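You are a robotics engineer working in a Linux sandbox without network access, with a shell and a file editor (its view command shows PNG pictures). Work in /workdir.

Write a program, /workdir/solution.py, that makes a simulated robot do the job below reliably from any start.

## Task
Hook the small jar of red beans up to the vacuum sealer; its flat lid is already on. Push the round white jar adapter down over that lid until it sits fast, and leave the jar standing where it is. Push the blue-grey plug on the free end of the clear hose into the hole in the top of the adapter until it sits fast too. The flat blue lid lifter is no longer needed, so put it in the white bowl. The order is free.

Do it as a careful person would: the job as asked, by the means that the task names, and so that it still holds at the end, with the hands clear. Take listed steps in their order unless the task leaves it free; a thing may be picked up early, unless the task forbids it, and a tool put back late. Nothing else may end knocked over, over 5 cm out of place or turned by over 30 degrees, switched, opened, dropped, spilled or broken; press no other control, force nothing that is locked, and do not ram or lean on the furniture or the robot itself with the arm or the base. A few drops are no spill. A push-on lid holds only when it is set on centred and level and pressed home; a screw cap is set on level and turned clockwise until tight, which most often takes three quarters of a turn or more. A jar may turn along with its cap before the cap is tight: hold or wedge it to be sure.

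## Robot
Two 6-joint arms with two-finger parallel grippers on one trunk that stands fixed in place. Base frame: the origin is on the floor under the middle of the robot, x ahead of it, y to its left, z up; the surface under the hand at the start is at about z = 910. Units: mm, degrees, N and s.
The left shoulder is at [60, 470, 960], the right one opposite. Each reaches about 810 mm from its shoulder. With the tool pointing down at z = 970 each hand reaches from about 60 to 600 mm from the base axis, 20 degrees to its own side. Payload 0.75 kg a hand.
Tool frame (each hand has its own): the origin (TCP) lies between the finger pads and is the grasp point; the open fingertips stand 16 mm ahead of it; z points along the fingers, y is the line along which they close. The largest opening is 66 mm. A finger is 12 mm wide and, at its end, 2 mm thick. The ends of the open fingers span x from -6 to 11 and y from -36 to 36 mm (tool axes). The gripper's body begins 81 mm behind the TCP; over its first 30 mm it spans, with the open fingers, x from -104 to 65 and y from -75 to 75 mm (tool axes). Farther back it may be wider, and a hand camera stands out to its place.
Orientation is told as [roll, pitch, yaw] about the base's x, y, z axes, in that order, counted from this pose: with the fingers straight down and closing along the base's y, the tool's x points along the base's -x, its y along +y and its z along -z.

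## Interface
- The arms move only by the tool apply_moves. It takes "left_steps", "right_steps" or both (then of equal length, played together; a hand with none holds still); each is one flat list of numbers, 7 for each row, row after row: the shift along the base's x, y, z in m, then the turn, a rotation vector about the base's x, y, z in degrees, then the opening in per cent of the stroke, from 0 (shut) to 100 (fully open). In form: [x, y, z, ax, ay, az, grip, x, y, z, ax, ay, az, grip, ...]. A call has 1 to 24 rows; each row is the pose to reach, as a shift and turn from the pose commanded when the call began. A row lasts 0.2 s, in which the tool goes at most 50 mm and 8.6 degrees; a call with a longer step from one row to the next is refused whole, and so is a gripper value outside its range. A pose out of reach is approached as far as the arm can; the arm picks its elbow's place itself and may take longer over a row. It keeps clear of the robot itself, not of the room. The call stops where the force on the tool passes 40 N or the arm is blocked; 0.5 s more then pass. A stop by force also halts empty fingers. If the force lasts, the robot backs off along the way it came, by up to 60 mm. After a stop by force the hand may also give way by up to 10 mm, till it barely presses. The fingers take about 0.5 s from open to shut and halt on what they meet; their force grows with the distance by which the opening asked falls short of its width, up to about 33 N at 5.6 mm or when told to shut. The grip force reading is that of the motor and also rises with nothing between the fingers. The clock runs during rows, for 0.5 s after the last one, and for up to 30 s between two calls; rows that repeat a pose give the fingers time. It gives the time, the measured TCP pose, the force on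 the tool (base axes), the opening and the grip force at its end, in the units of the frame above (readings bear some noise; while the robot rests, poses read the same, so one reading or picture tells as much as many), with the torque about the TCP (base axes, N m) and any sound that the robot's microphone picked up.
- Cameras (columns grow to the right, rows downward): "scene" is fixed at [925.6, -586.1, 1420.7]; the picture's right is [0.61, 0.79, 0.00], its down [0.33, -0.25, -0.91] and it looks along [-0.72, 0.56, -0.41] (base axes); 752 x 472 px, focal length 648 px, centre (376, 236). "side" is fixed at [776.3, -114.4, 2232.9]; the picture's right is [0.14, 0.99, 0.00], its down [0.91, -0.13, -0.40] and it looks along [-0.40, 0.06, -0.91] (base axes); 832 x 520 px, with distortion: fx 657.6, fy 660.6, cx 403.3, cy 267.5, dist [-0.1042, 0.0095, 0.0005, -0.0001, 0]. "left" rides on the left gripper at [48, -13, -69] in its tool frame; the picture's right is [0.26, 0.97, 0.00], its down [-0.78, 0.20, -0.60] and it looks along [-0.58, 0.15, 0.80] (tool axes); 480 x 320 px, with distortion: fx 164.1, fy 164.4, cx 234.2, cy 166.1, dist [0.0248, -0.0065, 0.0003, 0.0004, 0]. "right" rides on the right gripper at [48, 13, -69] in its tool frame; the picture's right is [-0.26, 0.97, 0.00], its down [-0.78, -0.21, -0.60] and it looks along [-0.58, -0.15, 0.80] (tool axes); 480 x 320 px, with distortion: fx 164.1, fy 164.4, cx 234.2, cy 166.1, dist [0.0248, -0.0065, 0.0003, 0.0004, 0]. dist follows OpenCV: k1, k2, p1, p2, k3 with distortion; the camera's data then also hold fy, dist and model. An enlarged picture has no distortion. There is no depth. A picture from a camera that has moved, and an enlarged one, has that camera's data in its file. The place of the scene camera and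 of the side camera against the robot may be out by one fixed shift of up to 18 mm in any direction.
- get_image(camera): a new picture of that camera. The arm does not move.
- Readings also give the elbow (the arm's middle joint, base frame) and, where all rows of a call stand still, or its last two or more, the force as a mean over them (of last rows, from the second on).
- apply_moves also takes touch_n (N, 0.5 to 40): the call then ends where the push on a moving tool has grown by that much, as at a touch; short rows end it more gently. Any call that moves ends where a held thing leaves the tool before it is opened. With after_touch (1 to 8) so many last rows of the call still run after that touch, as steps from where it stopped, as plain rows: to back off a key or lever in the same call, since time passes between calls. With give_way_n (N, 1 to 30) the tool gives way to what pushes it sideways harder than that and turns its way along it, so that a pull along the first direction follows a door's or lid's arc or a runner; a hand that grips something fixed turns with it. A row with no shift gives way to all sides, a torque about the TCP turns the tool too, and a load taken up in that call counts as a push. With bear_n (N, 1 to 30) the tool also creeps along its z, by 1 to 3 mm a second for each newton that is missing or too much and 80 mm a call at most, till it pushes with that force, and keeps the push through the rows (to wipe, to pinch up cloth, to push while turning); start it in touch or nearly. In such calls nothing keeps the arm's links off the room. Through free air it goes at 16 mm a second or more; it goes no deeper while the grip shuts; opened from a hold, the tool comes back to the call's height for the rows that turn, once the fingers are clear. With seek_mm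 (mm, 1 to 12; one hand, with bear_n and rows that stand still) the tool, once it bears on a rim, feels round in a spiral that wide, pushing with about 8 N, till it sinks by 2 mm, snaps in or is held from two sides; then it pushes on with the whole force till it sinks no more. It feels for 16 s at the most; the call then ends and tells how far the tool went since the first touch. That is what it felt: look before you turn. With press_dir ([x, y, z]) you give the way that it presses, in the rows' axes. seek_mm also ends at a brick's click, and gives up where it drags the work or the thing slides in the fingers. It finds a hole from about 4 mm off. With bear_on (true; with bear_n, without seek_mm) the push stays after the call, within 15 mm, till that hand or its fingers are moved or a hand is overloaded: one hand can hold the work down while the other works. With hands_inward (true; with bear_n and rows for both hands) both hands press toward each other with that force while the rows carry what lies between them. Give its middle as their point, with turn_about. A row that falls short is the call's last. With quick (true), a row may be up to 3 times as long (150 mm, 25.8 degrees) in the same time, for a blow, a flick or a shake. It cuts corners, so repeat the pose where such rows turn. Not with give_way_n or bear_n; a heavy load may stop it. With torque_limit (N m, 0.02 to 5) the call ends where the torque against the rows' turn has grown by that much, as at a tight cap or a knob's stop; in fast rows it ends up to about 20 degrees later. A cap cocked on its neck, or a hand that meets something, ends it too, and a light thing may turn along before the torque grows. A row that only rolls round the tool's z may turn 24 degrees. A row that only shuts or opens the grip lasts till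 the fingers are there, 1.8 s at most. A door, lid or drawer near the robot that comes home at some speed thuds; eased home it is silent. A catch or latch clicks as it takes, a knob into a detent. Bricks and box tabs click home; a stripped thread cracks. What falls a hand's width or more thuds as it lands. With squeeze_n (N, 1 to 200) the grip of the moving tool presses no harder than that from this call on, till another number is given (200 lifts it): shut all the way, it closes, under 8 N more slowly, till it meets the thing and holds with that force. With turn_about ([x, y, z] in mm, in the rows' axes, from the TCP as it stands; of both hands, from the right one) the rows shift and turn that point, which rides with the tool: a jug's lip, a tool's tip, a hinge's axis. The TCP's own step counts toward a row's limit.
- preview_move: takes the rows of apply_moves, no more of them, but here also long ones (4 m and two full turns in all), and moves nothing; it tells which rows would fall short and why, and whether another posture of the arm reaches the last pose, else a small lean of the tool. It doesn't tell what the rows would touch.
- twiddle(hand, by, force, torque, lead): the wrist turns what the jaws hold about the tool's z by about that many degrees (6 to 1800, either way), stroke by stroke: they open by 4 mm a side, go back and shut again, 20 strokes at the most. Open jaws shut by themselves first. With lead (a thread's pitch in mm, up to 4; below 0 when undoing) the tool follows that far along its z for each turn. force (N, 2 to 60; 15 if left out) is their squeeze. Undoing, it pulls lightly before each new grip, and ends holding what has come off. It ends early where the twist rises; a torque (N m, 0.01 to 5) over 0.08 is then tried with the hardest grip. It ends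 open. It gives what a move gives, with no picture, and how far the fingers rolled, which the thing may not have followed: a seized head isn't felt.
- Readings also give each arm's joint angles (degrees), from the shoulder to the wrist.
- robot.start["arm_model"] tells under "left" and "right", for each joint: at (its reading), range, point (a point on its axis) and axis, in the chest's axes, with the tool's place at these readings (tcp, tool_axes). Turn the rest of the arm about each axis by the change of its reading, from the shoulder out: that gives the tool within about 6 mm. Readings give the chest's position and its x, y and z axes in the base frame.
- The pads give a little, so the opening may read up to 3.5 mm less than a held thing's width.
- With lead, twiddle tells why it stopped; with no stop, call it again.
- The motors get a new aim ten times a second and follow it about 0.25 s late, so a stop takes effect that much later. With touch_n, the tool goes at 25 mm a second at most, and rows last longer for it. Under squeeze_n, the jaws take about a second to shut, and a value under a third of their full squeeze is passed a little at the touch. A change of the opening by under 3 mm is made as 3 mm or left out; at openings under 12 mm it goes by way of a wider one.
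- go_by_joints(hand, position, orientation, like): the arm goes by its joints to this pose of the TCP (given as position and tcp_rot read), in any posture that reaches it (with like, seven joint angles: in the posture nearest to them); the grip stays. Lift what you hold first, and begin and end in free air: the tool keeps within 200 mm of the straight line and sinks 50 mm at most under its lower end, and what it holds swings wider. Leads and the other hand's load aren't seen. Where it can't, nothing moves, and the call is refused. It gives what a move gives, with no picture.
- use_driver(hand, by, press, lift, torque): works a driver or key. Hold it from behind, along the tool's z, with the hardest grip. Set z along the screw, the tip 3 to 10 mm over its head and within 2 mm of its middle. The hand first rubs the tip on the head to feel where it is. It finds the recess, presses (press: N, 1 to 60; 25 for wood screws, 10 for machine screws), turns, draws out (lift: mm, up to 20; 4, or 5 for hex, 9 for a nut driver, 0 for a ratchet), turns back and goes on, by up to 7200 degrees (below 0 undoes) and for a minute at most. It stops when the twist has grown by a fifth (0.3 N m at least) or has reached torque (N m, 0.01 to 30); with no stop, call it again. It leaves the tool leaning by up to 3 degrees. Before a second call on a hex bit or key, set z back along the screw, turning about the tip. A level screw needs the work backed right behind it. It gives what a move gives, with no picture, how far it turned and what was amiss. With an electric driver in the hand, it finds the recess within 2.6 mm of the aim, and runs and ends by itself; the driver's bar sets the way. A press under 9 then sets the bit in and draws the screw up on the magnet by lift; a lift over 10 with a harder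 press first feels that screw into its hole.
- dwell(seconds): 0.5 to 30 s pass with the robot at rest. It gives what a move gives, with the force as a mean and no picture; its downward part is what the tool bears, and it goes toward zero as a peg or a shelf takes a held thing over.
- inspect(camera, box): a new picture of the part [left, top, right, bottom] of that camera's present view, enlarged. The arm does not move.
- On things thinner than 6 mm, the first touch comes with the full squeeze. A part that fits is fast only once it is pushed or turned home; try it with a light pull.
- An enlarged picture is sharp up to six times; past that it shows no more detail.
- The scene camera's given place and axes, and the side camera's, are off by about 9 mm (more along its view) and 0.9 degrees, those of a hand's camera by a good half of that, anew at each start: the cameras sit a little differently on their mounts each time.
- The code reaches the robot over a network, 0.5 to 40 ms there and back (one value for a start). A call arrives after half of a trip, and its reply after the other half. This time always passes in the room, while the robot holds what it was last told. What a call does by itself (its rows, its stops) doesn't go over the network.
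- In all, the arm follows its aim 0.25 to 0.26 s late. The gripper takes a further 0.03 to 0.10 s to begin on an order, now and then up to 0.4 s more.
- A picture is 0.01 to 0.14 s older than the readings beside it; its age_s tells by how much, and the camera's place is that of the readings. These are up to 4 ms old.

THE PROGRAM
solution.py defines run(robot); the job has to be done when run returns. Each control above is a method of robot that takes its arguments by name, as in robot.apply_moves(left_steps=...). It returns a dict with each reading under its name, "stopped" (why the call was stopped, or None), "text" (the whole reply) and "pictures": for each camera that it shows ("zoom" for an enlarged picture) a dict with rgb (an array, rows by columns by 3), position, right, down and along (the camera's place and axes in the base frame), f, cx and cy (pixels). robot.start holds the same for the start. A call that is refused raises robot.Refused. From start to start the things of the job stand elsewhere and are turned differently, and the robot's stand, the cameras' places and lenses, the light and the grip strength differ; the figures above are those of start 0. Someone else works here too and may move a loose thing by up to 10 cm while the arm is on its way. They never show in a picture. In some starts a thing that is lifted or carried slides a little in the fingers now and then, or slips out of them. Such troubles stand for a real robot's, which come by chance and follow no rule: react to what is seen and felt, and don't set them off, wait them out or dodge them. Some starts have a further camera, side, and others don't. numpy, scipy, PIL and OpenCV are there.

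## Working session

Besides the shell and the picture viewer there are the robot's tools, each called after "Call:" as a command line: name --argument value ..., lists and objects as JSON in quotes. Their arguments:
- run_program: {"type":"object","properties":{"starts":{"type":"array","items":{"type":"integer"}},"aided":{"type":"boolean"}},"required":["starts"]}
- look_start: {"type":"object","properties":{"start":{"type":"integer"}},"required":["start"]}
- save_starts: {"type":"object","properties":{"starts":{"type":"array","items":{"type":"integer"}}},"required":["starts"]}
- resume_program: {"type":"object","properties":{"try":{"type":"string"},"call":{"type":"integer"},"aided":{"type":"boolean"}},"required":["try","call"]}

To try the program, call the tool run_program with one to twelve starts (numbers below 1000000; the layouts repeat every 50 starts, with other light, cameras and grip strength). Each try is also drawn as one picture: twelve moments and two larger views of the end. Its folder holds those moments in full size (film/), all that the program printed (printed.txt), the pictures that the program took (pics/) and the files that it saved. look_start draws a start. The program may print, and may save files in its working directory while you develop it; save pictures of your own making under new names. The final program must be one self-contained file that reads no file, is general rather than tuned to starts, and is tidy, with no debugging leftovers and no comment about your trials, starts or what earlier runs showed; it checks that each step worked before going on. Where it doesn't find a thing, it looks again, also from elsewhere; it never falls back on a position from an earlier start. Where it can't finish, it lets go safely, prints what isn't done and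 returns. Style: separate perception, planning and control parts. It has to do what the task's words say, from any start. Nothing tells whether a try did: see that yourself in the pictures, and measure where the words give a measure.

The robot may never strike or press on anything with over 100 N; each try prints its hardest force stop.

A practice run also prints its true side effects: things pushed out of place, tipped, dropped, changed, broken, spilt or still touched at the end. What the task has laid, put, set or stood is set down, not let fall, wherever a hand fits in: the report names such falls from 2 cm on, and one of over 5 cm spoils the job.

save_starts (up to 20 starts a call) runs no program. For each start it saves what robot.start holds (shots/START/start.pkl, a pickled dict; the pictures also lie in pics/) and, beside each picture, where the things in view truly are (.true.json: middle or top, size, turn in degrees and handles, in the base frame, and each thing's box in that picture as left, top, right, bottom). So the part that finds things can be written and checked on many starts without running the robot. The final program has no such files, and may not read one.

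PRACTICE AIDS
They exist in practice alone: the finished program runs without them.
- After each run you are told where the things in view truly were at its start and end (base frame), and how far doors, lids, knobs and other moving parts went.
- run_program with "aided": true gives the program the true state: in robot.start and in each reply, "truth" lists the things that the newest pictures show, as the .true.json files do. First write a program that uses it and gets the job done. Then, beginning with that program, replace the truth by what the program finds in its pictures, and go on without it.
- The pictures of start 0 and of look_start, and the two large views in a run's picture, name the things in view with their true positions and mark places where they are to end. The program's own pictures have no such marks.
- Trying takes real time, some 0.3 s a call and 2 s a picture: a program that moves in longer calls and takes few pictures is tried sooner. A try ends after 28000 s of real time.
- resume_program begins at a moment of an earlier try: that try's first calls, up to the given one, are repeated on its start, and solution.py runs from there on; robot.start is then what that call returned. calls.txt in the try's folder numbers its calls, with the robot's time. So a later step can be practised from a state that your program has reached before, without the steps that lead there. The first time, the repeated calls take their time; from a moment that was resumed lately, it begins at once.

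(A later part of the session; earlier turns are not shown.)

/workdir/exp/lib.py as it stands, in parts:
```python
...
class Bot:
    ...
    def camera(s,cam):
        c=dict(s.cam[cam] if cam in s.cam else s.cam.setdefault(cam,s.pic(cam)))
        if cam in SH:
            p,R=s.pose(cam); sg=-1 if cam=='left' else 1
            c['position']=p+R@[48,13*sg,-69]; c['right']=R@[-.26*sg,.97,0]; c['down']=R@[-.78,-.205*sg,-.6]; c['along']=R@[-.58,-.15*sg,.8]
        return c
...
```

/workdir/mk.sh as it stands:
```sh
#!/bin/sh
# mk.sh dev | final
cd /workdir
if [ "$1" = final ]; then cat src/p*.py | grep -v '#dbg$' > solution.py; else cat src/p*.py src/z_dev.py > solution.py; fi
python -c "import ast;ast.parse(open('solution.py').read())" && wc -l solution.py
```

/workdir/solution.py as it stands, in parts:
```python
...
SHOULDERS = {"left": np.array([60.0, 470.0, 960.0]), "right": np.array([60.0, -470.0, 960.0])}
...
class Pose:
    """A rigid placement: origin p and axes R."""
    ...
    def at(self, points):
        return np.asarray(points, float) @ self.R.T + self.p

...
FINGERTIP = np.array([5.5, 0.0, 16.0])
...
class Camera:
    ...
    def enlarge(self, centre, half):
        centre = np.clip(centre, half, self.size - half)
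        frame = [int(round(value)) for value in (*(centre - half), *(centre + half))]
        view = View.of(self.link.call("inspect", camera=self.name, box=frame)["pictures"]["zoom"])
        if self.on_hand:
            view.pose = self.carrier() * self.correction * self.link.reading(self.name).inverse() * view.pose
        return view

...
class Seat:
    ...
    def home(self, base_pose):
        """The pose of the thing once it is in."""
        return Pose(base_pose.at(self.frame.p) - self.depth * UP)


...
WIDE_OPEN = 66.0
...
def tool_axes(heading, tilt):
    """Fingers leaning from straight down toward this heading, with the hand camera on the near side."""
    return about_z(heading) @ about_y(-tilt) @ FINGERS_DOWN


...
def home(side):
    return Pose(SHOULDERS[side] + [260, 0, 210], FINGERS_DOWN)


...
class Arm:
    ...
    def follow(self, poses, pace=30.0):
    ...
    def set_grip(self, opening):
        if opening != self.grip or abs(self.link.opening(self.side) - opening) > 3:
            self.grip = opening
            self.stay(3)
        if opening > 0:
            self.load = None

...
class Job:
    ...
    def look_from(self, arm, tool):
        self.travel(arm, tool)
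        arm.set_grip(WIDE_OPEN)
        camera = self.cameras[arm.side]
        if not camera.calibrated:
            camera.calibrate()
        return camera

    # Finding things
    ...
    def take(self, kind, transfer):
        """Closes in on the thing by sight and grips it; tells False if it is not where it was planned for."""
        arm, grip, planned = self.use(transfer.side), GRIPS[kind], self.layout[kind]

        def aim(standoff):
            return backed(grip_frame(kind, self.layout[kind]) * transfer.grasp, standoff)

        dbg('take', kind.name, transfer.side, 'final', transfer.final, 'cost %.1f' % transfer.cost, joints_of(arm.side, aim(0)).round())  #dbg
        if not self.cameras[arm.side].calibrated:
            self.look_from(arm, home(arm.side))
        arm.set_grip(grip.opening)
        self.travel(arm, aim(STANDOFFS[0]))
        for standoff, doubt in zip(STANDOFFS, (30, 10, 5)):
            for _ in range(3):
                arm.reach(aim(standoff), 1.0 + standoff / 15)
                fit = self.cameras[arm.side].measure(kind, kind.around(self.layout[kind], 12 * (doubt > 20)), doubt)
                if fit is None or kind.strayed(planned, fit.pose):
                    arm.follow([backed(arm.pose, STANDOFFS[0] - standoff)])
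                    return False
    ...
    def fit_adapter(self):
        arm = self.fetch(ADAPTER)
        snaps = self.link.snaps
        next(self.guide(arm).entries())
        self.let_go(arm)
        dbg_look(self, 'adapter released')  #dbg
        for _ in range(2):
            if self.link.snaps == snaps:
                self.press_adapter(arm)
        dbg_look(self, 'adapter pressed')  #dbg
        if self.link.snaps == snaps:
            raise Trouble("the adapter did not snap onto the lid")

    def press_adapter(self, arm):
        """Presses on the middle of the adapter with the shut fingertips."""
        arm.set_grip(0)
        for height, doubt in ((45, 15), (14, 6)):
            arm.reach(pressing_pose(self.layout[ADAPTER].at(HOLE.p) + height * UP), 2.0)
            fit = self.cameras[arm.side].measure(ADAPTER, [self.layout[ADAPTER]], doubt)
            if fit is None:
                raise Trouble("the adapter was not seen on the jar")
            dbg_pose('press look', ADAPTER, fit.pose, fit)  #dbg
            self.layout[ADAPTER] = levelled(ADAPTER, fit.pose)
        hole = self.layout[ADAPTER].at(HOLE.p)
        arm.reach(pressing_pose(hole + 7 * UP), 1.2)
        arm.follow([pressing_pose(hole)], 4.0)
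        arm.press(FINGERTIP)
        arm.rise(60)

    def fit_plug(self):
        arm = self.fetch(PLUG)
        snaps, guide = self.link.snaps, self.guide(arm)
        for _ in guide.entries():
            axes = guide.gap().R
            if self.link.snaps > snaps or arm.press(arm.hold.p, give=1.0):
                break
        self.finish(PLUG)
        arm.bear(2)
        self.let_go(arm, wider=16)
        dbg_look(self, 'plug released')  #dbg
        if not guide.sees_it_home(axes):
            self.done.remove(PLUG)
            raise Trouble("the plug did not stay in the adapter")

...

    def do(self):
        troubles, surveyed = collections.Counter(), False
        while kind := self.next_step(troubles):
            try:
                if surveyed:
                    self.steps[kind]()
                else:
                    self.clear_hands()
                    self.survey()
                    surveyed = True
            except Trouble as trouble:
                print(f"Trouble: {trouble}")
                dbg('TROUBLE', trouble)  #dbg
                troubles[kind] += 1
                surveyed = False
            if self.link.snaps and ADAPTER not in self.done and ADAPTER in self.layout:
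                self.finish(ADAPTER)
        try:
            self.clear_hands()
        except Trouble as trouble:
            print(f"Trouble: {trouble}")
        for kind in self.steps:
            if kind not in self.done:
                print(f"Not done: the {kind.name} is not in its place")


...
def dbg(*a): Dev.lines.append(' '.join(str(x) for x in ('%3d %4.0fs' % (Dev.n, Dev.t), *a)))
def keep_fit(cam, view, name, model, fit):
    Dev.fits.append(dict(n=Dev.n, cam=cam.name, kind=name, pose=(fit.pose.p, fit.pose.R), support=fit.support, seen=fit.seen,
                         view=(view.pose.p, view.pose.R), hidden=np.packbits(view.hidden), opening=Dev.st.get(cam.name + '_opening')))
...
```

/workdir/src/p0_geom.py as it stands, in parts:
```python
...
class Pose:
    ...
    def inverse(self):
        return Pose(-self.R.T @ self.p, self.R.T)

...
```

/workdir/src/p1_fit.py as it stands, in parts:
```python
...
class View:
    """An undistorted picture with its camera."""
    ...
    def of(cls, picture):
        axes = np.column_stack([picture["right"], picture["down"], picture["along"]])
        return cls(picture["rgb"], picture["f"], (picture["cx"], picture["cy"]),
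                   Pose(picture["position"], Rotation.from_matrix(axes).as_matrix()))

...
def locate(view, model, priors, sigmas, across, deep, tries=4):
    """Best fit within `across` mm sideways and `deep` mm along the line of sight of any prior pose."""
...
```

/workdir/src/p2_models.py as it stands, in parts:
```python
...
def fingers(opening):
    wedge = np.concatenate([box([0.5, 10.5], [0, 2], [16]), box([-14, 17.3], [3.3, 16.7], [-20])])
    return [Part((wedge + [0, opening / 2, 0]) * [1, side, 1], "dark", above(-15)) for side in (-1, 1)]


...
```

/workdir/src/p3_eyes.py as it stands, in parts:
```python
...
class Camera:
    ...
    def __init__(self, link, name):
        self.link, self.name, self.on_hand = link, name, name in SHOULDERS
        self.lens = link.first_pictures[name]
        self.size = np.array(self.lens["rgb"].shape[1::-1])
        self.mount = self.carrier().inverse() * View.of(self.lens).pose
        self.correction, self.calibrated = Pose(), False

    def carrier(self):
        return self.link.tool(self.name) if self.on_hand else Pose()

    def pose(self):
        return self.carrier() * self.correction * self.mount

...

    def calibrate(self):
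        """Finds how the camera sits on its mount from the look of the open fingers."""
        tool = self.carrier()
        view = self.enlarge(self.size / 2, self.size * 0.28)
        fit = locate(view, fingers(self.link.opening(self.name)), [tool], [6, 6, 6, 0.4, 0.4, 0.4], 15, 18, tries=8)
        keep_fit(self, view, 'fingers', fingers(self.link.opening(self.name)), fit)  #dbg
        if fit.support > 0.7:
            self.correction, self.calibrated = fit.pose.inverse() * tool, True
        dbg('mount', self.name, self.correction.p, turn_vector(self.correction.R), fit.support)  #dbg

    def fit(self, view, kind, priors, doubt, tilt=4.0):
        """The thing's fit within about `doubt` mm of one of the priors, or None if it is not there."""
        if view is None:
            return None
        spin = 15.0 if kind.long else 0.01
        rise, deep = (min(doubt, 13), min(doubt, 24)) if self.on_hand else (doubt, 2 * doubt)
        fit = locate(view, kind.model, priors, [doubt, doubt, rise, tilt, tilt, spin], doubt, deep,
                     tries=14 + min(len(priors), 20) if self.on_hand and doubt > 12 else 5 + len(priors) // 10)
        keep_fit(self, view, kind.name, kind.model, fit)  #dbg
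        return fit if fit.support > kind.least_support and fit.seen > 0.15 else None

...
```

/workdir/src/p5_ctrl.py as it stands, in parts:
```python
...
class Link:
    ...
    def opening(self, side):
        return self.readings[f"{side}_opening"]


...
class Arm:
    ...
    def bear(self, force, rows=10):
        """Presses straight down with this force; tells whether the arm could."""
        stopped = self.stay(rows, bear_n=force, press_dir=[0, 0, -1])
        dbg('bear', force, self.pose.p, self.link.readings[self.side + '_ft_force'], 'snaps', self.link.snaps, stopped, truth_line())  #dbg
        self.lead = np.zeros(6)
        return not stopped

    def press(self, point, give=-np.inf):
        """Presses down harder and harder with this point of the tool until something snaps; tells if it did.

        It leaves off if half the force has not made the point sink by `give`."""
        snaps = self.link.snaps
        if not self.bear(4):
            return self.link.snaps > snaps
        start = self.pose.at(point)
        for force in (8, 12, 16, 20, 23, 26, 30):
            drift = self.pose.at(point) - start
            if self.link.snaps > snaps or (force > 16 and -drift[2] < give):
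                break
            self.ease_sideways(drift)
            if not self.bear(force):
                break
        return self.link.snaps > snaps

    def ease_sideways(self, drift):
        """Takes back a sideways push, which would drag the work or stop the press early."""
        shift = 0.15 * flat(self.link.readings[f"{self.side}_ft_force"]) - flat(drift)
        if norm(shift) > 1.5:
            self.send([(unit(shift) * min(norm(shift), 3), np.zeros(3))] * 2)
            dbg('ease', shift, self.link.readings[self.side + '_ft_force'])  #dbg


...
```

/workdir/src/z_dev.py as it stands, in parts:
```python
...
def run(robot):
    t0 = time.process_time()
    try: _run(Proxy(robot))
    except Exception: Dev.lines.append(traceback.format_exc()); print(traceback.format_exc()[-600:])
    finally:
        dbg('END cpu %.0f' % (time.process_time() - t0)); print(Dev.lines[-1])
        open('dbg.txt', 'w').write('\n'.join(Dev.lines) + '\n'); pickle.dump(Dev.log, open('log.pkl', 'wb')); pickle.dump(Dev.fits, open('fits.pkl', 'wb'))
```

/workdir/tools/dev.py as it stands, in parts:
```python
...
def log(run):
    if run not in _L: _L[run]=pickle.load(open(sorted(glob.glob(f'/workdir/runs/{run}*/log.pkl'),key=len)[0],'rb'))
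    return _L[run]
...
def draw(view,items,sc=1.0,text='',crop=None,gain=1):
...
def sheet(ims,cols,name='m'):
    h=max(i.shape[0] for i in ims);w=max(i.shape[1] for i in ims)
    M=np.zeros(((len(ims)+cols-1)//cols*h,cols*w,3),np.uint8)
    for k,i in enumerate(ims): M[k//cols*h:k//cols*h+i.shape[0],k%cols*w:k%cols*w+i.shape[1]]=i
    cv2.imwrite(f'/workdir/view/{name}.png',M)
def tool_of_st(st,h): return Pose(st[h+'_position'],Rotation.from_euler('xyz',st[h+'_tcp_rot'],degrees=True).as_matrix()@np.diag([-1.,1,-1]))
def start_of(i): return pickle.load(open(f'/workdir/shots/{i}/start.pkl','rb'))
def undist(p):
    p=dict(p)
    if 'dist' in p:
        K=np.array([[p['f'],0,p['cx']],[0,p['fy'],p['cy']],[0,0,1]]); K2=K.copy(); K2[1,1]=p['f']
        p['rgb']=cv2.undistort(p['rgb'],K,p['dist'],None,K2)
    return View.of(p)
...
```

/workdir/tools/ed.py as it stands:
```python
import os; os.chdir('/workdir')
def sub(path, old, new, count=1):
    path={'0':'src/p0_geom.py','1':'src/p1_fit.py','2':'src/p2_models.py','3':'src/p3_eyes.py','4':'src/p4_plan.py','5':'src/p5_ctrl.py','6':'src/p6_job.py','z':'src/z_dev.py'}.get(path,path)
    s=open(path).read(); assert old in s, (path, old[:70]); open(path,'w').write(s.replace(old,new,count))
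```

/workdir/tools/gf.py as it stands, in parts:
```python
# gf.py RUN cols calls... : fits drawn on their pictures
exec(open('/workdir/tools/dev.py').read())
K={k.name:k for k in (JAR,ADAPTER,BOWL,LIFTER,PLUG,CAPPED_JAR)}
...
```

View /workdir/view/m.png

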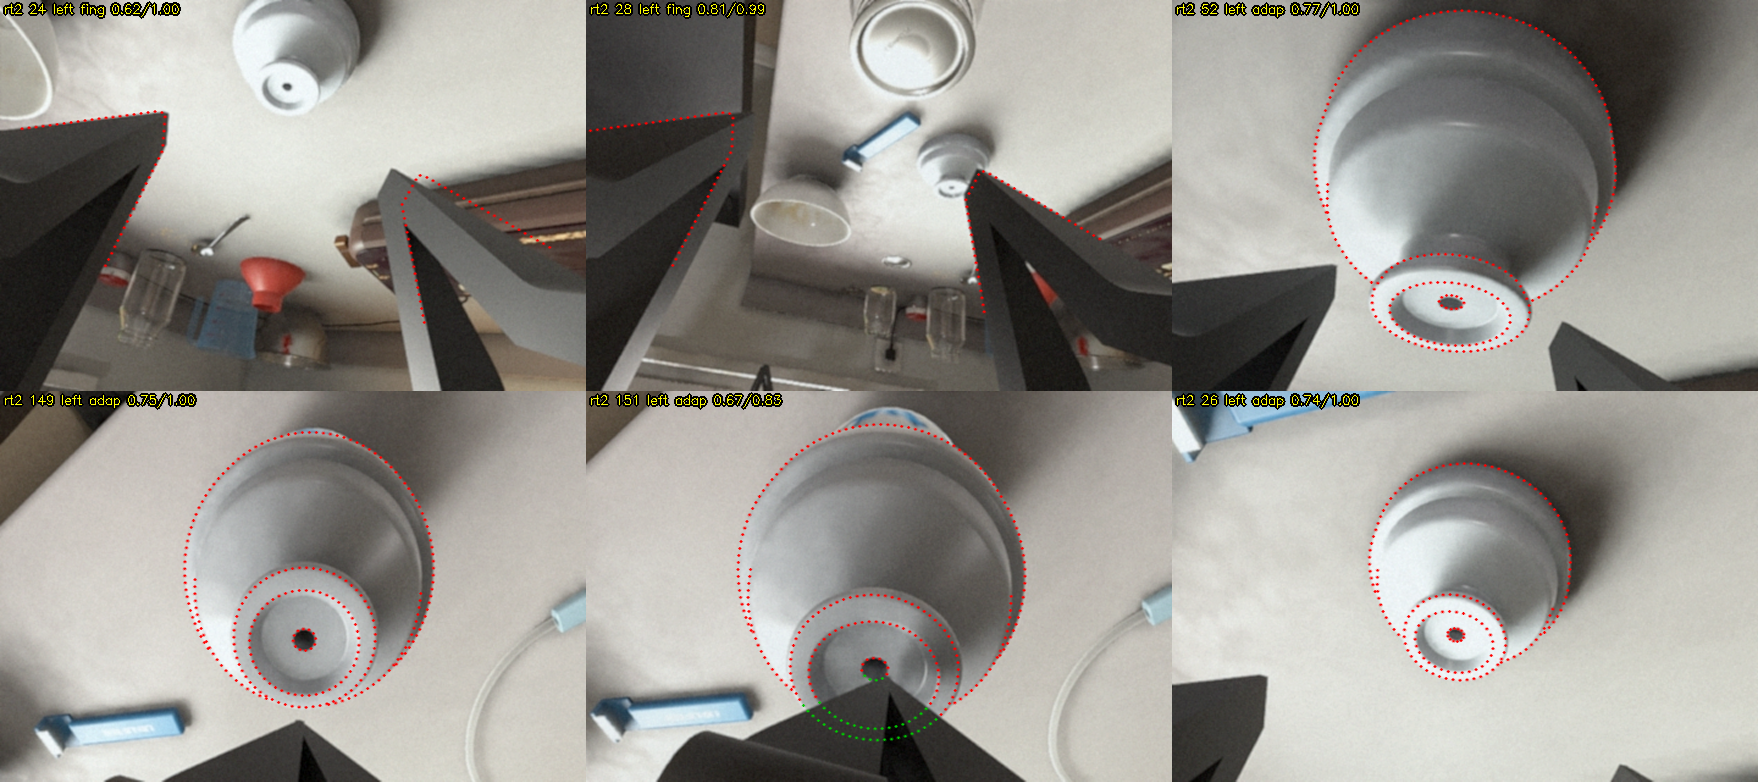

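```bash
cd /workdir && cat src/p*.py > /tmp/x.py && cat >> /tmp/x.py <<'EOF'

def run(robot):
    job = Job(robot)
    for side in SHOULDERS:
        arm, cam = job.arms[side], job.cameras[side]
        for k in range(2):
            if k:
                arm.follow([Pose([340, 200 if side == 'left' else -200, 1180], tool_axes(-40 if side == 'left' else 40, 25))])
            cam.enlarge(cam.size / 2, cam.size * 0.28)
            arm.set_grip(0)
            cam.enlarge(cam.size / 2, cam.size * 0.28)
            arm.set_grip(66)
        arm.follow([home(side)])
EOF
cat /tmp/x.py src/z_dev.py > solution.py; sed -i 's/print(Dev.lines\[-1\])/pass/' solution.py
```

```text
(no output)
```

Call:
run_program --starts '[2,13,24,9]' --aided true

```text
start 2: the program ran to its end; ended at 23 s after 20 calls; force stops 0; side effects: none; picture: runs/025_start2/film.png
truly, at the start (base frame, mm): sealed bean jar middle [320.0, 208.0, 971.0], turned -43.0 degrees; jar sealer adapter middle [463.0, 1.0, 936.0], turned -1.0 degrees; lid lifter middle [367.0, -4.0, 919.0], turned -111.0 degrees; used dish top [307.0, -168.0, 918.0], turned -78.0 degrees; sealed bean jar lid middle [320.0, 208.0, 1032.0], turned -113.0 degrees; grey hose plug middle [442.0, 339.0, 916.0], turned -78.0 degrees; spare jar lid middle [545.0, -385.0, 912.0], turned -50.0 degrees; used dish middle [307.0, -168.0, 944.0], turned -78.0 degrees; empty pint jar middle [590.0, -600.0, 971.0], turned -80.0 degrees; clear hose middle [609.0, 290.0, 956.0]; bent used jar lid middle [525.0, -678.0, 914.0], turned 110.0 degrees; top right unit drawer middle [457.0, -455.0, 781.0], slid to 0.0 (shut 0.0, open 475.0)
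truly, at the end (base frame, mm): sealed bean jar middle [320.0, 208.0, 971.0], turned -43.0 degrees; jar sealer adapter middle [463.0, 1.0, 936.0], turned -1.0 degrees; lid lifter middle [367.0, -4.0, 919.0], turned -111.0 degrees; used dish top [307.0, -168.0, 918.0], turned -78.0 degrees; sealed bean jar lid middle [320.0, 208.0, 1032.0], turned -113.0 degrees; grey hose plug middle [442.0, 339.0, 916.0], turned -78.0 degrees; spare jar lid middle [545.0, -385.0, 912.0], turned -50.0 degrees; empty pint jar middle [590.0, -600.0, 971.0], turned -80.0 degrees; used dish middle [307.0, -168.0, 944.0], turned -78.0 degrees; bent used jar lid middle [525.0, -678.0, 914.0], turned 110.0 degrees; clear hose middle [609.0, 290.0, 956.0]; top right unit drawer middle [457.0, -455.0, 781.0], slid to 0.0 (shut 0.0, open 475.0); screw band middle [685.0, 472.0, 919.0], turned -90.0 degrees
truly, parts that move: top right unit drawer slides from 0 (shut) to 475 (open) mm: 0 at the start, 0 to 0 on the way, 0 at the end; sealer lid turns from 0 (shut) to 100 (open) degrees: -0 at the start, -0 to -0 on the way, -0 at the end

start 13: the program ran to its end; ended at 25 s after 20 calls; force stops 0; side effects: none; picture: runs/025_start13/film.png
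truly, at the start (base frame, mm): sealed bean jar middle [547.0, 276.0, 971.0], turned -105.0 degrees; jar sealer adapter middle [501.0, 148.0, 936.0], turned -84.0 degrees; lid lifter middle [303.0, 120.0, 919.0], turned -78.0 degrees; used dish top [511.0, -150.0, 918.0], turned -111.0 degrees; empty pint jar middle [640.0, -550.0, 971.0], turned -80.0 degrees; bent used jar lid middle [575.0, -628.0, 914.0], turned 110.0 degrees; spare jar lid middle [595.0, -335.0, 912.0], turned -50.0 degrees; top right unit drawer middle [507.0, -405.0, 781.0], slid to 0.0 (shut 0.0, open 475.0); used dish middle [511.0, -150.0, 944.0], turned -111.0 degrees; kitchen scale tare button middle [514.0, 875.0, 929.0], slid to -0.0 (shut 0.0, open 2.0)
truly, at the end (base frame, mm): sealed bean jar middle [547.0, 276.0, 971.0], turned -105.0 degrees; jar sealer adapter middle [501.0, 148.0, 936.0], turned -84.0 degrees; lid lifter middle [303.0, 120.0, 919.0], turned -78.0 degrees; used dish top [511.0, -150.0, 918.0], turned -111.0 degrees; grey hose plug middle [492.0, 389.0, 916.0], turned -78.0 degrees; sealed bean jar lid middle [547.0, 275.0, 1032.0], turned -175.0 degrees; empty pint jar middle [640.0, -550.0, 971.0], turned -80.0 degrees; bent used jar lid middle [575.0, -628.0, 914.0], turned 110.0 degrees; spare jar lid middle [595.0, -335.0, 912.0], turned -50.0 degrees; clear hose middle [664.0, 349.0, 957.0]; used dish middle [511.0, -150.0, 944.0], turned -111.0 degrees; top right unit drawer middle [507.0, -405.0, 781.0], slid to 0.0 (shut 0.0, open 475.0)
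truly, parts that move: top right unit drawer slides from 0 (shut) to 475 (open) mm: 0 at the start, 0 to 0 on the way, 0 at the end; kitchen scale tare button slides from 0 (shut) to 2 (open) mm: -0 at the start, -0 to -0 on the way, -0 at the end

start 24: the program ran to its end; ended at 25 s after 20 calls; force stops 0; side effects: none; picture: runs/025_start24/film.png
truly, at the start (base frame, mm): sealed bean jar middle [333.0, 158.0, 971.0], turned -120.0 degrees; jar sealer adapter middle [399.0, -85.0, 936.0], turned -138.0 degrees; lid lifter middle [319.0, 52.0, 919.0], turned 18.0 degrees; used dish top [327.0, -271.0, 918.0], turned -16.0 degrees; sealed bean jar lid middle [333.0, 158.0, 1032.0], turned 170.0 degrees; used dish middle [327.0, -271.0, 944.0], turned -16.0 degrees; grey hose plug middle [442.0, 289.0, 916.0], turned -78.0 degrees; clear hose middle [609.0, 240.0, 956.0]
truly, at the end (base frame, mm): sealed bean jar middle [333.0, 158.0, 971.0], turned -120.0 degrees; jar sealer adapter middle [399.0, -85.0, 936.0], turned -138.0 degrees; lid lifter middle [319.0, 52.0, 919.0], turned 18.0 degrees; used dish top [327.0, -271.0, 918.0], turned -16.0 degrees; used dish middle [327.0, -271.0, 944.0], turned -16.0 degrees; grey hose plug middle [442.0, 289.0, 916.0], turned -78.0 degrees; spare jar lid middle [545.0, -435.0, 912.0], turned -50.0 degrees; sealed bean jar lid middle [333.0, 158.0, 1032.0], turned 170.0 degrees; empty pint jar middle [590.0, -650.0, 971.0], turned -80.0 degrees; kitchen scale tare button middle [464.0, 775.0, 929.0], slid to -0.0 (shut 0.0, open 2.0); bent used jar lid middle [525.0, -728.0, 914.0], turned 110.0 degrees; clear hose middle [609.0, 240.0, 956.0]; screw band middle [685.0, 422.0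, 919.0], turned -90.0 degrees; dehydrator timer dial middle [661.0, 725.0, 1020.0], turned to 0.0 degrees (shut 0.0, open 270.0)
truly, parts that move: sealer lid turns from 0 (shut) to 100 (open) degrees: -0 at the start, -0 to -0 on the way, -0 at the end; kitchen scale tare button slides from 0 (shut) to 2 (open) mm: -0 at the start, -0 to -0 on the way, -0 at the end; dehydrator timer dial turns from 0 (shut) to 270 (open) degrees: 0 at the start, 0 to 0 on the way, 0 at the end; top right unit drawer slides from 0 (shut) to 475 (open) mm: 0 at the start, 0 to 0 on the way, 0 at the end

start 9: the program ran to its end; ended at 22 s after 20 calls; force stops 0; side effects: none; picture: runs/025_start9/film.png
truly, at the start (base frame, mm): sealed bean jar middle [407.0, 135.0, 971.0], turned 107.0 degrees; jar sealer adapter middle [487.0, -6.0, 936.0], turned -118.0 degrees; lid lifter middle [325.0, -96.0, 919.0], turned 78.0 degrees; used dish top [467.0, -312.0, 918.0], turned -97.0 degrees; sealed bean jar lid middle [407.0, 135.0, 1032.0], turned 37.0 degrees; grey hose plug middle [442.0, 239.0, 916.0], turned -78.0 degrees; used dish middle [467.0, -312.0, 944.0], turned -97.0 degrees; clear hose middle [609.0, 190.0, 956.0]
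truly, at the end (base frame, mm): sealed bean jar middle [407.0, 135.0, 971.0], turned 107.0 degrees; jar sealer adapter middle [487.0, -6.0, 936.0], turned -118.0 degrees; lid lifter middle [325.0, -96.0, 919.0], turned 78.0 degrees; used dish top [467.0, -312.0, 918.0], turned -97.0 degrees; used dish middle [467.0, -312.0, 944.0], turned -97.0 degrees; spare jar lid middle [545.0, -485.0, 912.0], turned -50.0 degrees; grey hose plug middle [442.0, 239.0, 916.0], turned -78.0 degrees; sealed bean jar lid middle [407.0, 135.0, 1032.0], turned 37.0 degrees; empty pint jar middle [590.0, -700.0, 971.0], turned -80.0 degrees; dehydrator timer dial middle [661.0, 675.0, 1020.0], turned to 0.0 degrees (shut 0.0, open 270.0); bent used jar lid middle [525.0, -778.0, 914.0], turned 110.0 degrees
truly, parts that move: dehydrator timer dial turns from 0 (shut) to 270 (open) degrees: 0 at the start, 0 to 0 on the way, 0 at the end; sealer lock lever turns from 0 (shut) to 75 (open) degrees: 0 at the start, 0 to 0 on the way, 0 at the end; top right unit drawer slides from 0 (shut) to 475 (open) mm: 0 at the start, 0 to 0 on the way, 0 at the end
```

```bash
cd /workdir && ./mk.sh dev; cat > tools/tc.py <<'EOF'
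exec(open('/workdir/tools/dev.py').read())
def moved_parts(a,b):
    d=cv2.GaussianBlur(a.light-b.light,(0,0),1.0)
    d=np.abs(d-np.median(d,axis=(0,1))).mean(-1)
    return d
ims=[]
for d in sorted(glob.glob('/workdir/runs/025*')):
    L=[e for e in pickle.load(open(d+'/log.pkl','rb')) if e['name']=='inspect']
    for e,g in zip(L[::2],L[1::2]):
        a,b=View.of(e['r']['pictures']['zoom']),View.of(g['r']['pictures']['zoom']); s=e['kw']['camera']
        D=moved_parts(a,b); tool=tool_of_st(e['st'],s)
        v=View(np.repeat((220-180*np.minimum(D/0.25,1))[...,None],3,2).astype('u1'),a.f,a.centre,a.pose)
        M=fingers(e['st'][s+'_opening'])
        f=locate(v,M,[tool],[6,6,6,.4,.4,.4],15,18,tries=8); f0=locate(a,M,[tool],[6,6,6,.4,.4,.4],15,18,tries=8)
        print(d[-10:],s,'diff',(f.pose.inverse()*tool).p,'%.2f'%f.support,'raw',(f0.pose.inverse()*tool).p,'%.2f'%f0.support, 'noise %.3f'%np.median(D), a.size)
        ims.append(draw(v,[(M,f.pose)],330/v.size[0],d[-8:]+s))
sheet(ims,4)
EOF
rm -f view/m.png; python tools/tc.py
```

```text
1937 solution.py
25_start13 left diff [ 4.84 -2.54  1.29] 0.79 raw [ 4.48 -2.4   3.27] 0.95 noise 0.166 [480 320]
25_start13 left diff [ 5.04 -2.8   1.64] 0.59 raw [ 4.73 -2.66  3.53] 0.79 noise 0.266 [480 320]
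25_start13 right diff [ 7.01 -2.63 -9.47] 0.73 raw [ 6.38 -2.72 -6.87] 0.95 noise 0.134 [480 320]
25_start13 right diff [ 6.4  -1.71 -5.86] 0.74 raw [ 7.11 -2.52 -6.68] 0.94 noise 0.121 [480 320]
025_start2 left diff [ 6.14  0.06 -9.19] 0.73 raw [ 5.77  0.32 -6.93] 0.95 noise 0.163 [480 320]
025_start2 left diff [ 4.12  3.61 -0.77] 0.56 raw [ 1.3  -1.34  4.6 ] 0.66 noise 0.122 [480 320]
025_start2 right diff [ 7.04 -1.26 -4.15] 0.76 raw [ 6.88 -1.46 -2.93] 0.87 noise 0.110 [480 320]
025_start2 right diff [ 6.18 -0.35 -2.17] 0.84 raw [ 6.81 -0.95 -3.11] 0.87 noise 0.147 [480 320]
25_start24 left diff [ 4.1   6.61 -0.6 ] 0.73 raw [3.66 6.73 1.84] 0.92 noise 0.087 [480 320]
25_start24 left diff [ 4.73  6.28 -0.04] 0.62 raw [4.05 6.37 2.64] 0.75 noise 0.115 [480 320]
25_start24 right diff [-4.05  2.52  3.84] 0.70 raw [-4.15  2.28  5.2 ] 0.93 noise 0.555 [480 320]
25_start24 right diff [-3.8   2.78  3.82] 0.71 raw [-3.95  2.64  5.19] 0.89 noise 0.305 [480 320]
025_start9 left diff [ 4.37  0.18 -0.18] 0.78 raw [4.14 0.33 1.52] 0.94 noise 0.100 [480 320]
025_start9 left diff [4.78 0.72 0.49] 0.72 raw [4.37 0.84 2.7 ] 0.90 noise 0.209 [480 320]
025_start9 right diff [-1.46  0.95  5.09] 0.68 raw [  3.58   2.68 -10.03] 0.97 noise 0.439 [480 320]
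025_start9 right diff [ 0.1  -0.54  1.82] 0.61 raw [  4.22   2.39 -10.44] 0.94 noise 0.224 [480 320]
```

View /workdir/view/m.png

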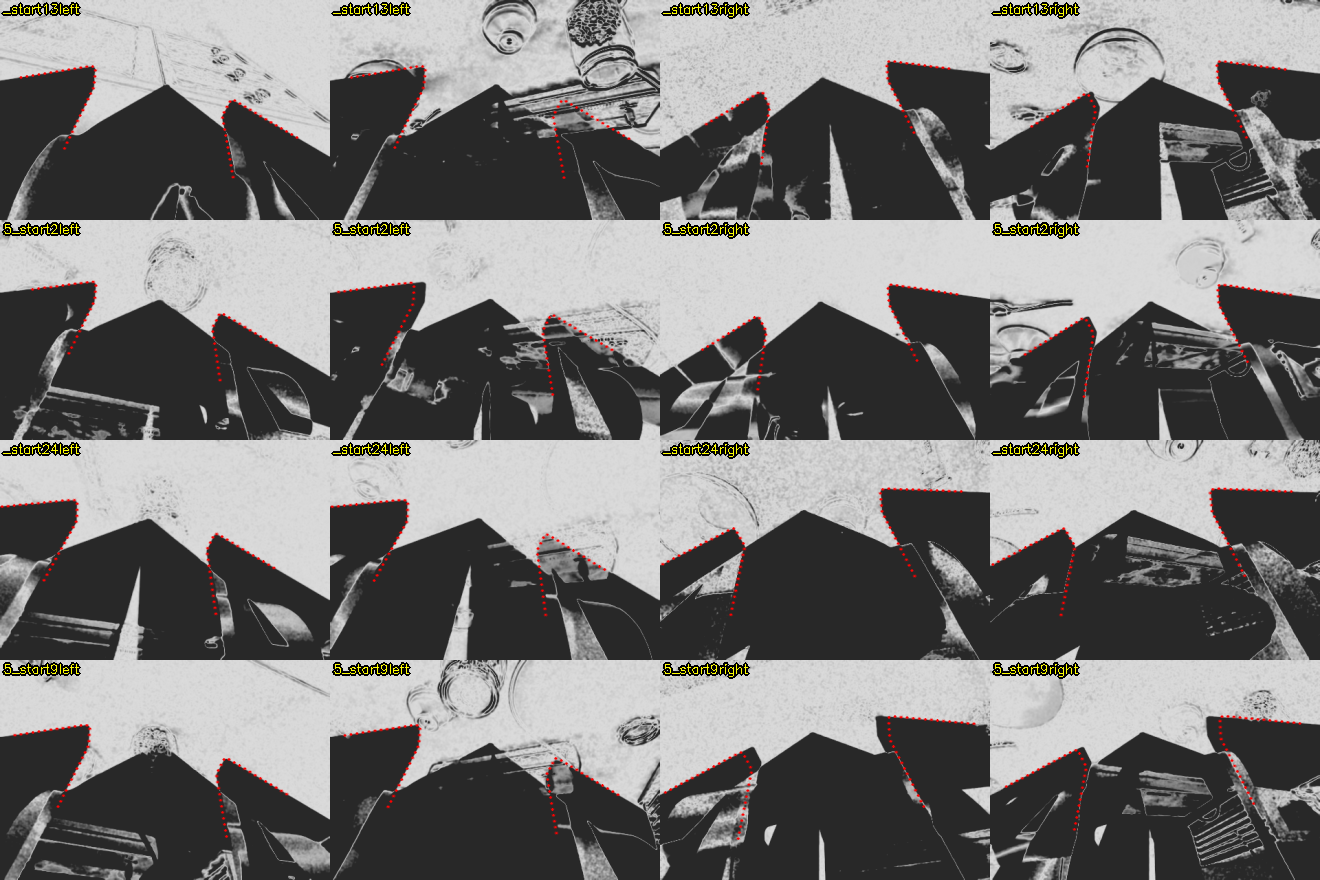

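```bash
cd /workdir && cat > tools/tc.py <<'EOF'
exec(open('/workdir/tools/dev.py').read())
ims=[];S=[]
for i in range(50):
    st=start_of(i)
    for s in SHOULDERS:
        a=undist(st['pictures'][s]); x0,y0=106,70
        big=cv2.resize(a.rgb[y0:y0+180,x0:x0+268],None,fx=1.79,fy=1.79,interpolation=cv2.INTER_CUBIC)
        a=View(big,a.f*1.79,(a.centre-[x0,y0]+.5)*1.79-.5,a.pose); tool=tool_of_st(st,s); M=fingers(st[s+'_opening'])
        f=locate(a,M,[tool],[6,6,6,.4,.4,.4],15,18,tries=8); S.append(f.support)
        ims.append((f.support,draw(a,[(M,f.pose)],330/a.size[0],'%d %s %.2f %s'%(i,s,f.support,(f.pose.inverse()*tool).p.round()),gain=1.4)))
print(np.sort(S).round(2).tolist())
sheet([m for _,m in sorted(ims,key=lambda x:x[0])[:12]],4)
EOF
rm -f view/m.png; python tools/tc.py
```

```text
[0.64, 0.75, 0.78, 0.79, 0.81, 0.81, 0.82, 0.82, 0.83, 0.84, 0.85, 0.85, 0.85, 0.85, 0.86, 0.86, 0.86, 0.86, 0.86, 0.86, 0.86, 0.86, 0.86, 0.87, 0.87, 0.87, 0.87, 0.87, 0.87, 0.87, 0.87, 0.88, 0.88, 0.88, 0.88, 0.88, 0.88, 0.88, 0.88, 0.89, 0.89, 0.89, 0.89, 0.89, 0.89, 0.9, 0.9, 0.9, 0.9, 0.9, 0.9, 0.9, 0.9, 0.9, 0.9, 0.9, 0.9, 0.9, 0.9, 0.9, 0.91, 0.91, 0.91, 0.91, 0.91, 0.91, 0.91, 0.91, 0.91, 0.91, 0.91, 0.91, 0.92, 0.92, 0.92, 0.92, 0.92, 0.92, 0.92, 0.92, 0.92, 0.92, 0.92, 0.92, 0.92, 0.92, 0.92, 0.92, 0.93, 0.93, 0.93, 0.93, 0.93, 0.94, 0.94, 0.94, 0.94, 0.94, 0.94, 0.97]
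```

View /workdir/view/m.png

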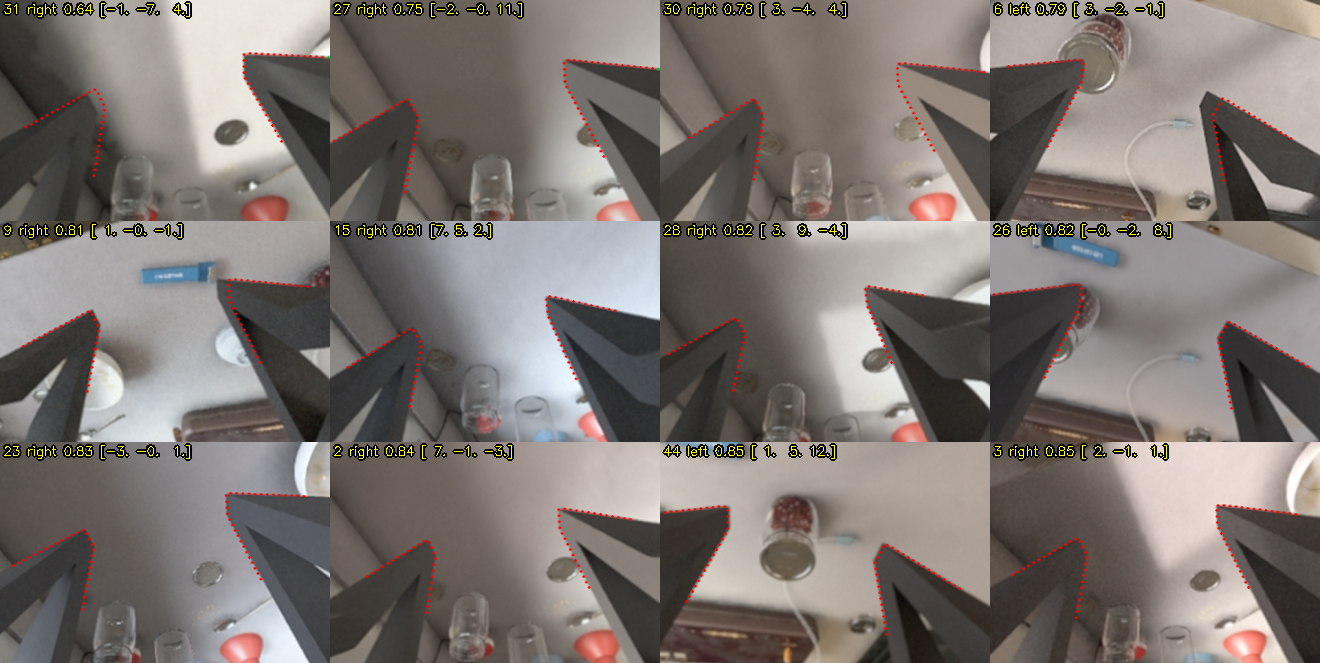

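```bash
cd /workdir && sed -i 's/\[6,6,6,.4,.4,.4\],15,18,tries=8)/[10,10,12,.4,.4,.4],15,18,tries=14)/' tools/tc.py && sed -i 's/^sheet.*/print([(round(s,2)) for s,_ in sorted(ims,key=lambda x:x[0])[:8]]); sheet([m for _,m in sorted(ims,key=lambda x:x[0])[:8]],4)/; s/^print(np.sort.*//' tools/tc.py; rm -f view/m.png; python tools/tc.py
```

```text
[np.float64(0.7), np.float64(0.78), np.float64(0.78), np.float64(0.82), np.float64(0.82), np.float64(0.82), np.float64(0.83), np.float64(0.84)]
```

View /workdir/view/m.png

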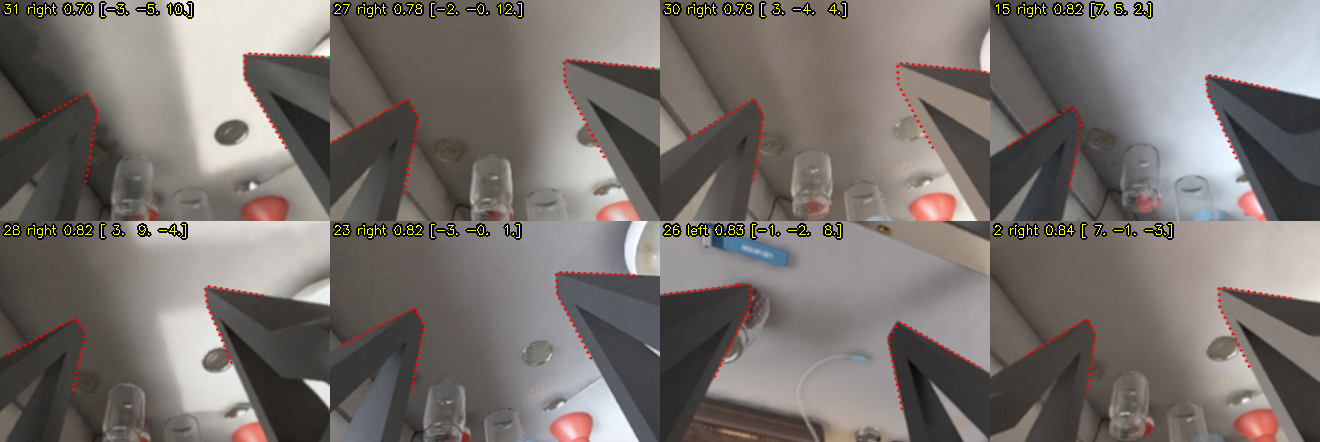

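```bash
cd /workdir && cat > /tmp/e.py <<'EOF'
exec(open('/workdir/tools/ed.py').read())
sub('3','''        self.correction, self.calibrated = Pose(), False
''','''        self.correction, self.best_support = Pose(), 0.6
''')
s=open('src/p3_eyes.py').read()
a=s.index('    def calibrate(self):'); b=s.index('    def fit(self, view')
s=s[:a]+'''    def calibrate(self):
        """Finds how the camera sits on its mount from the look of the open fingers, until that is well known."""
        if self.best_support < 0.87:
            model, nominal = fingers(self.link.opening(self.name)), self.carrier() * self.correction
            view = self.enlarge(self.size / 2, self.size * 0.28)
            fit = locate(view, model, [nominal], [10, 10, 12, 0.4, 0.4, 0.4], 15, 18, tries=14)
            keep_fit(self, view, 'fingers', model, fit)  #dbg
            if fit.support > self.best_support + 0.03:
                self.correction, self.best_support = fit.pose.inverse() * nominal, fit.support
            dbg('mount', self.name, (fit.pose.inverse() * nominal).p, 'sup %.2f' % fit.support)  #dbg

'''+s[b:]
open('src/p3_eyes.py','w').write(s)
sub('6','''        camera = self.cameras[arm.side]
        if not camera.calibrated:
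            camera.calibrate()
        return camera
''','''        self.cameras[arm.side].calibrate()
        return self.cameras[arm.side]
''')
sub('6','''        if not self.cameras[arm.side].calibrated:
            self.look_from(arm, home(arm.side))
''','')
sub('6','''    def do(self):
        troubles, surveyed = collections.Counter(), False
''','''    def do(self):
        for side, arm in self.arms.items():
            arm.set_grip(WIDE_OPEN)
            self.cameras[side].calibrate()
        troubles, surveyed = collections.Counter(), False
''')
s=open('src/p5_ctrl.py').read()
a=s.index('    def press(self, point'); b=s.index('    def ease_sideways')
s=s[:a]+'''    def press(self, point, snaps, give=-np.inf):
        """Presses down harder and harder with this point of the tool; tells if one more snap than `snaps` came.

        It leaves off if half the force has not made the point sink by `give`."""
        if self.link.snaps == snaps and self.bear(4):
            start = self.pose.at(point)
            for force in (8, 12, 16, 20, 23, 26, 30):
                drift = self.pose.at(point) - start
                if self.link.snaps > snaps or (force > 16 and -drift[2] < give):
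                    break
                self.ease_sideways(drift)
                if not self.bear(force):
                    break
        return self.link.snaps > snaps

'''+s[b:]
open('src/p5_ctrl.py','w').write(s)
sub('6','''self.link.snaps > snaps or arm.press(arm.hold.p, give=1.0)''','''arm.press(arm.hold.p, snaps, give=1.0)''')
sub('6','''self.press_adapter(arm)''','''self.press_adapter(arm, snaps)''')
sub('6','''def press_adapter(self, arm):''','''def press_adapter(self, arm, snaps):''')
sub('6','''arm.press(FINGERTIP)''','''arm.press(FINGERTIP, snaps)''')
sub('6','''            except Trouble as trouble:
                print(f"Trouble: {trouble}")
                dbg(''','''            except (Trouble, np.linalg.LinAlgError) as trouble:
                print(f"Trouble: {trouble}")
                dbg(''')
EOF
python /tmp/e.py && ./mk.sh dev && grep -n "calibrated" solution.py
```

```text
1935 solution.py
```

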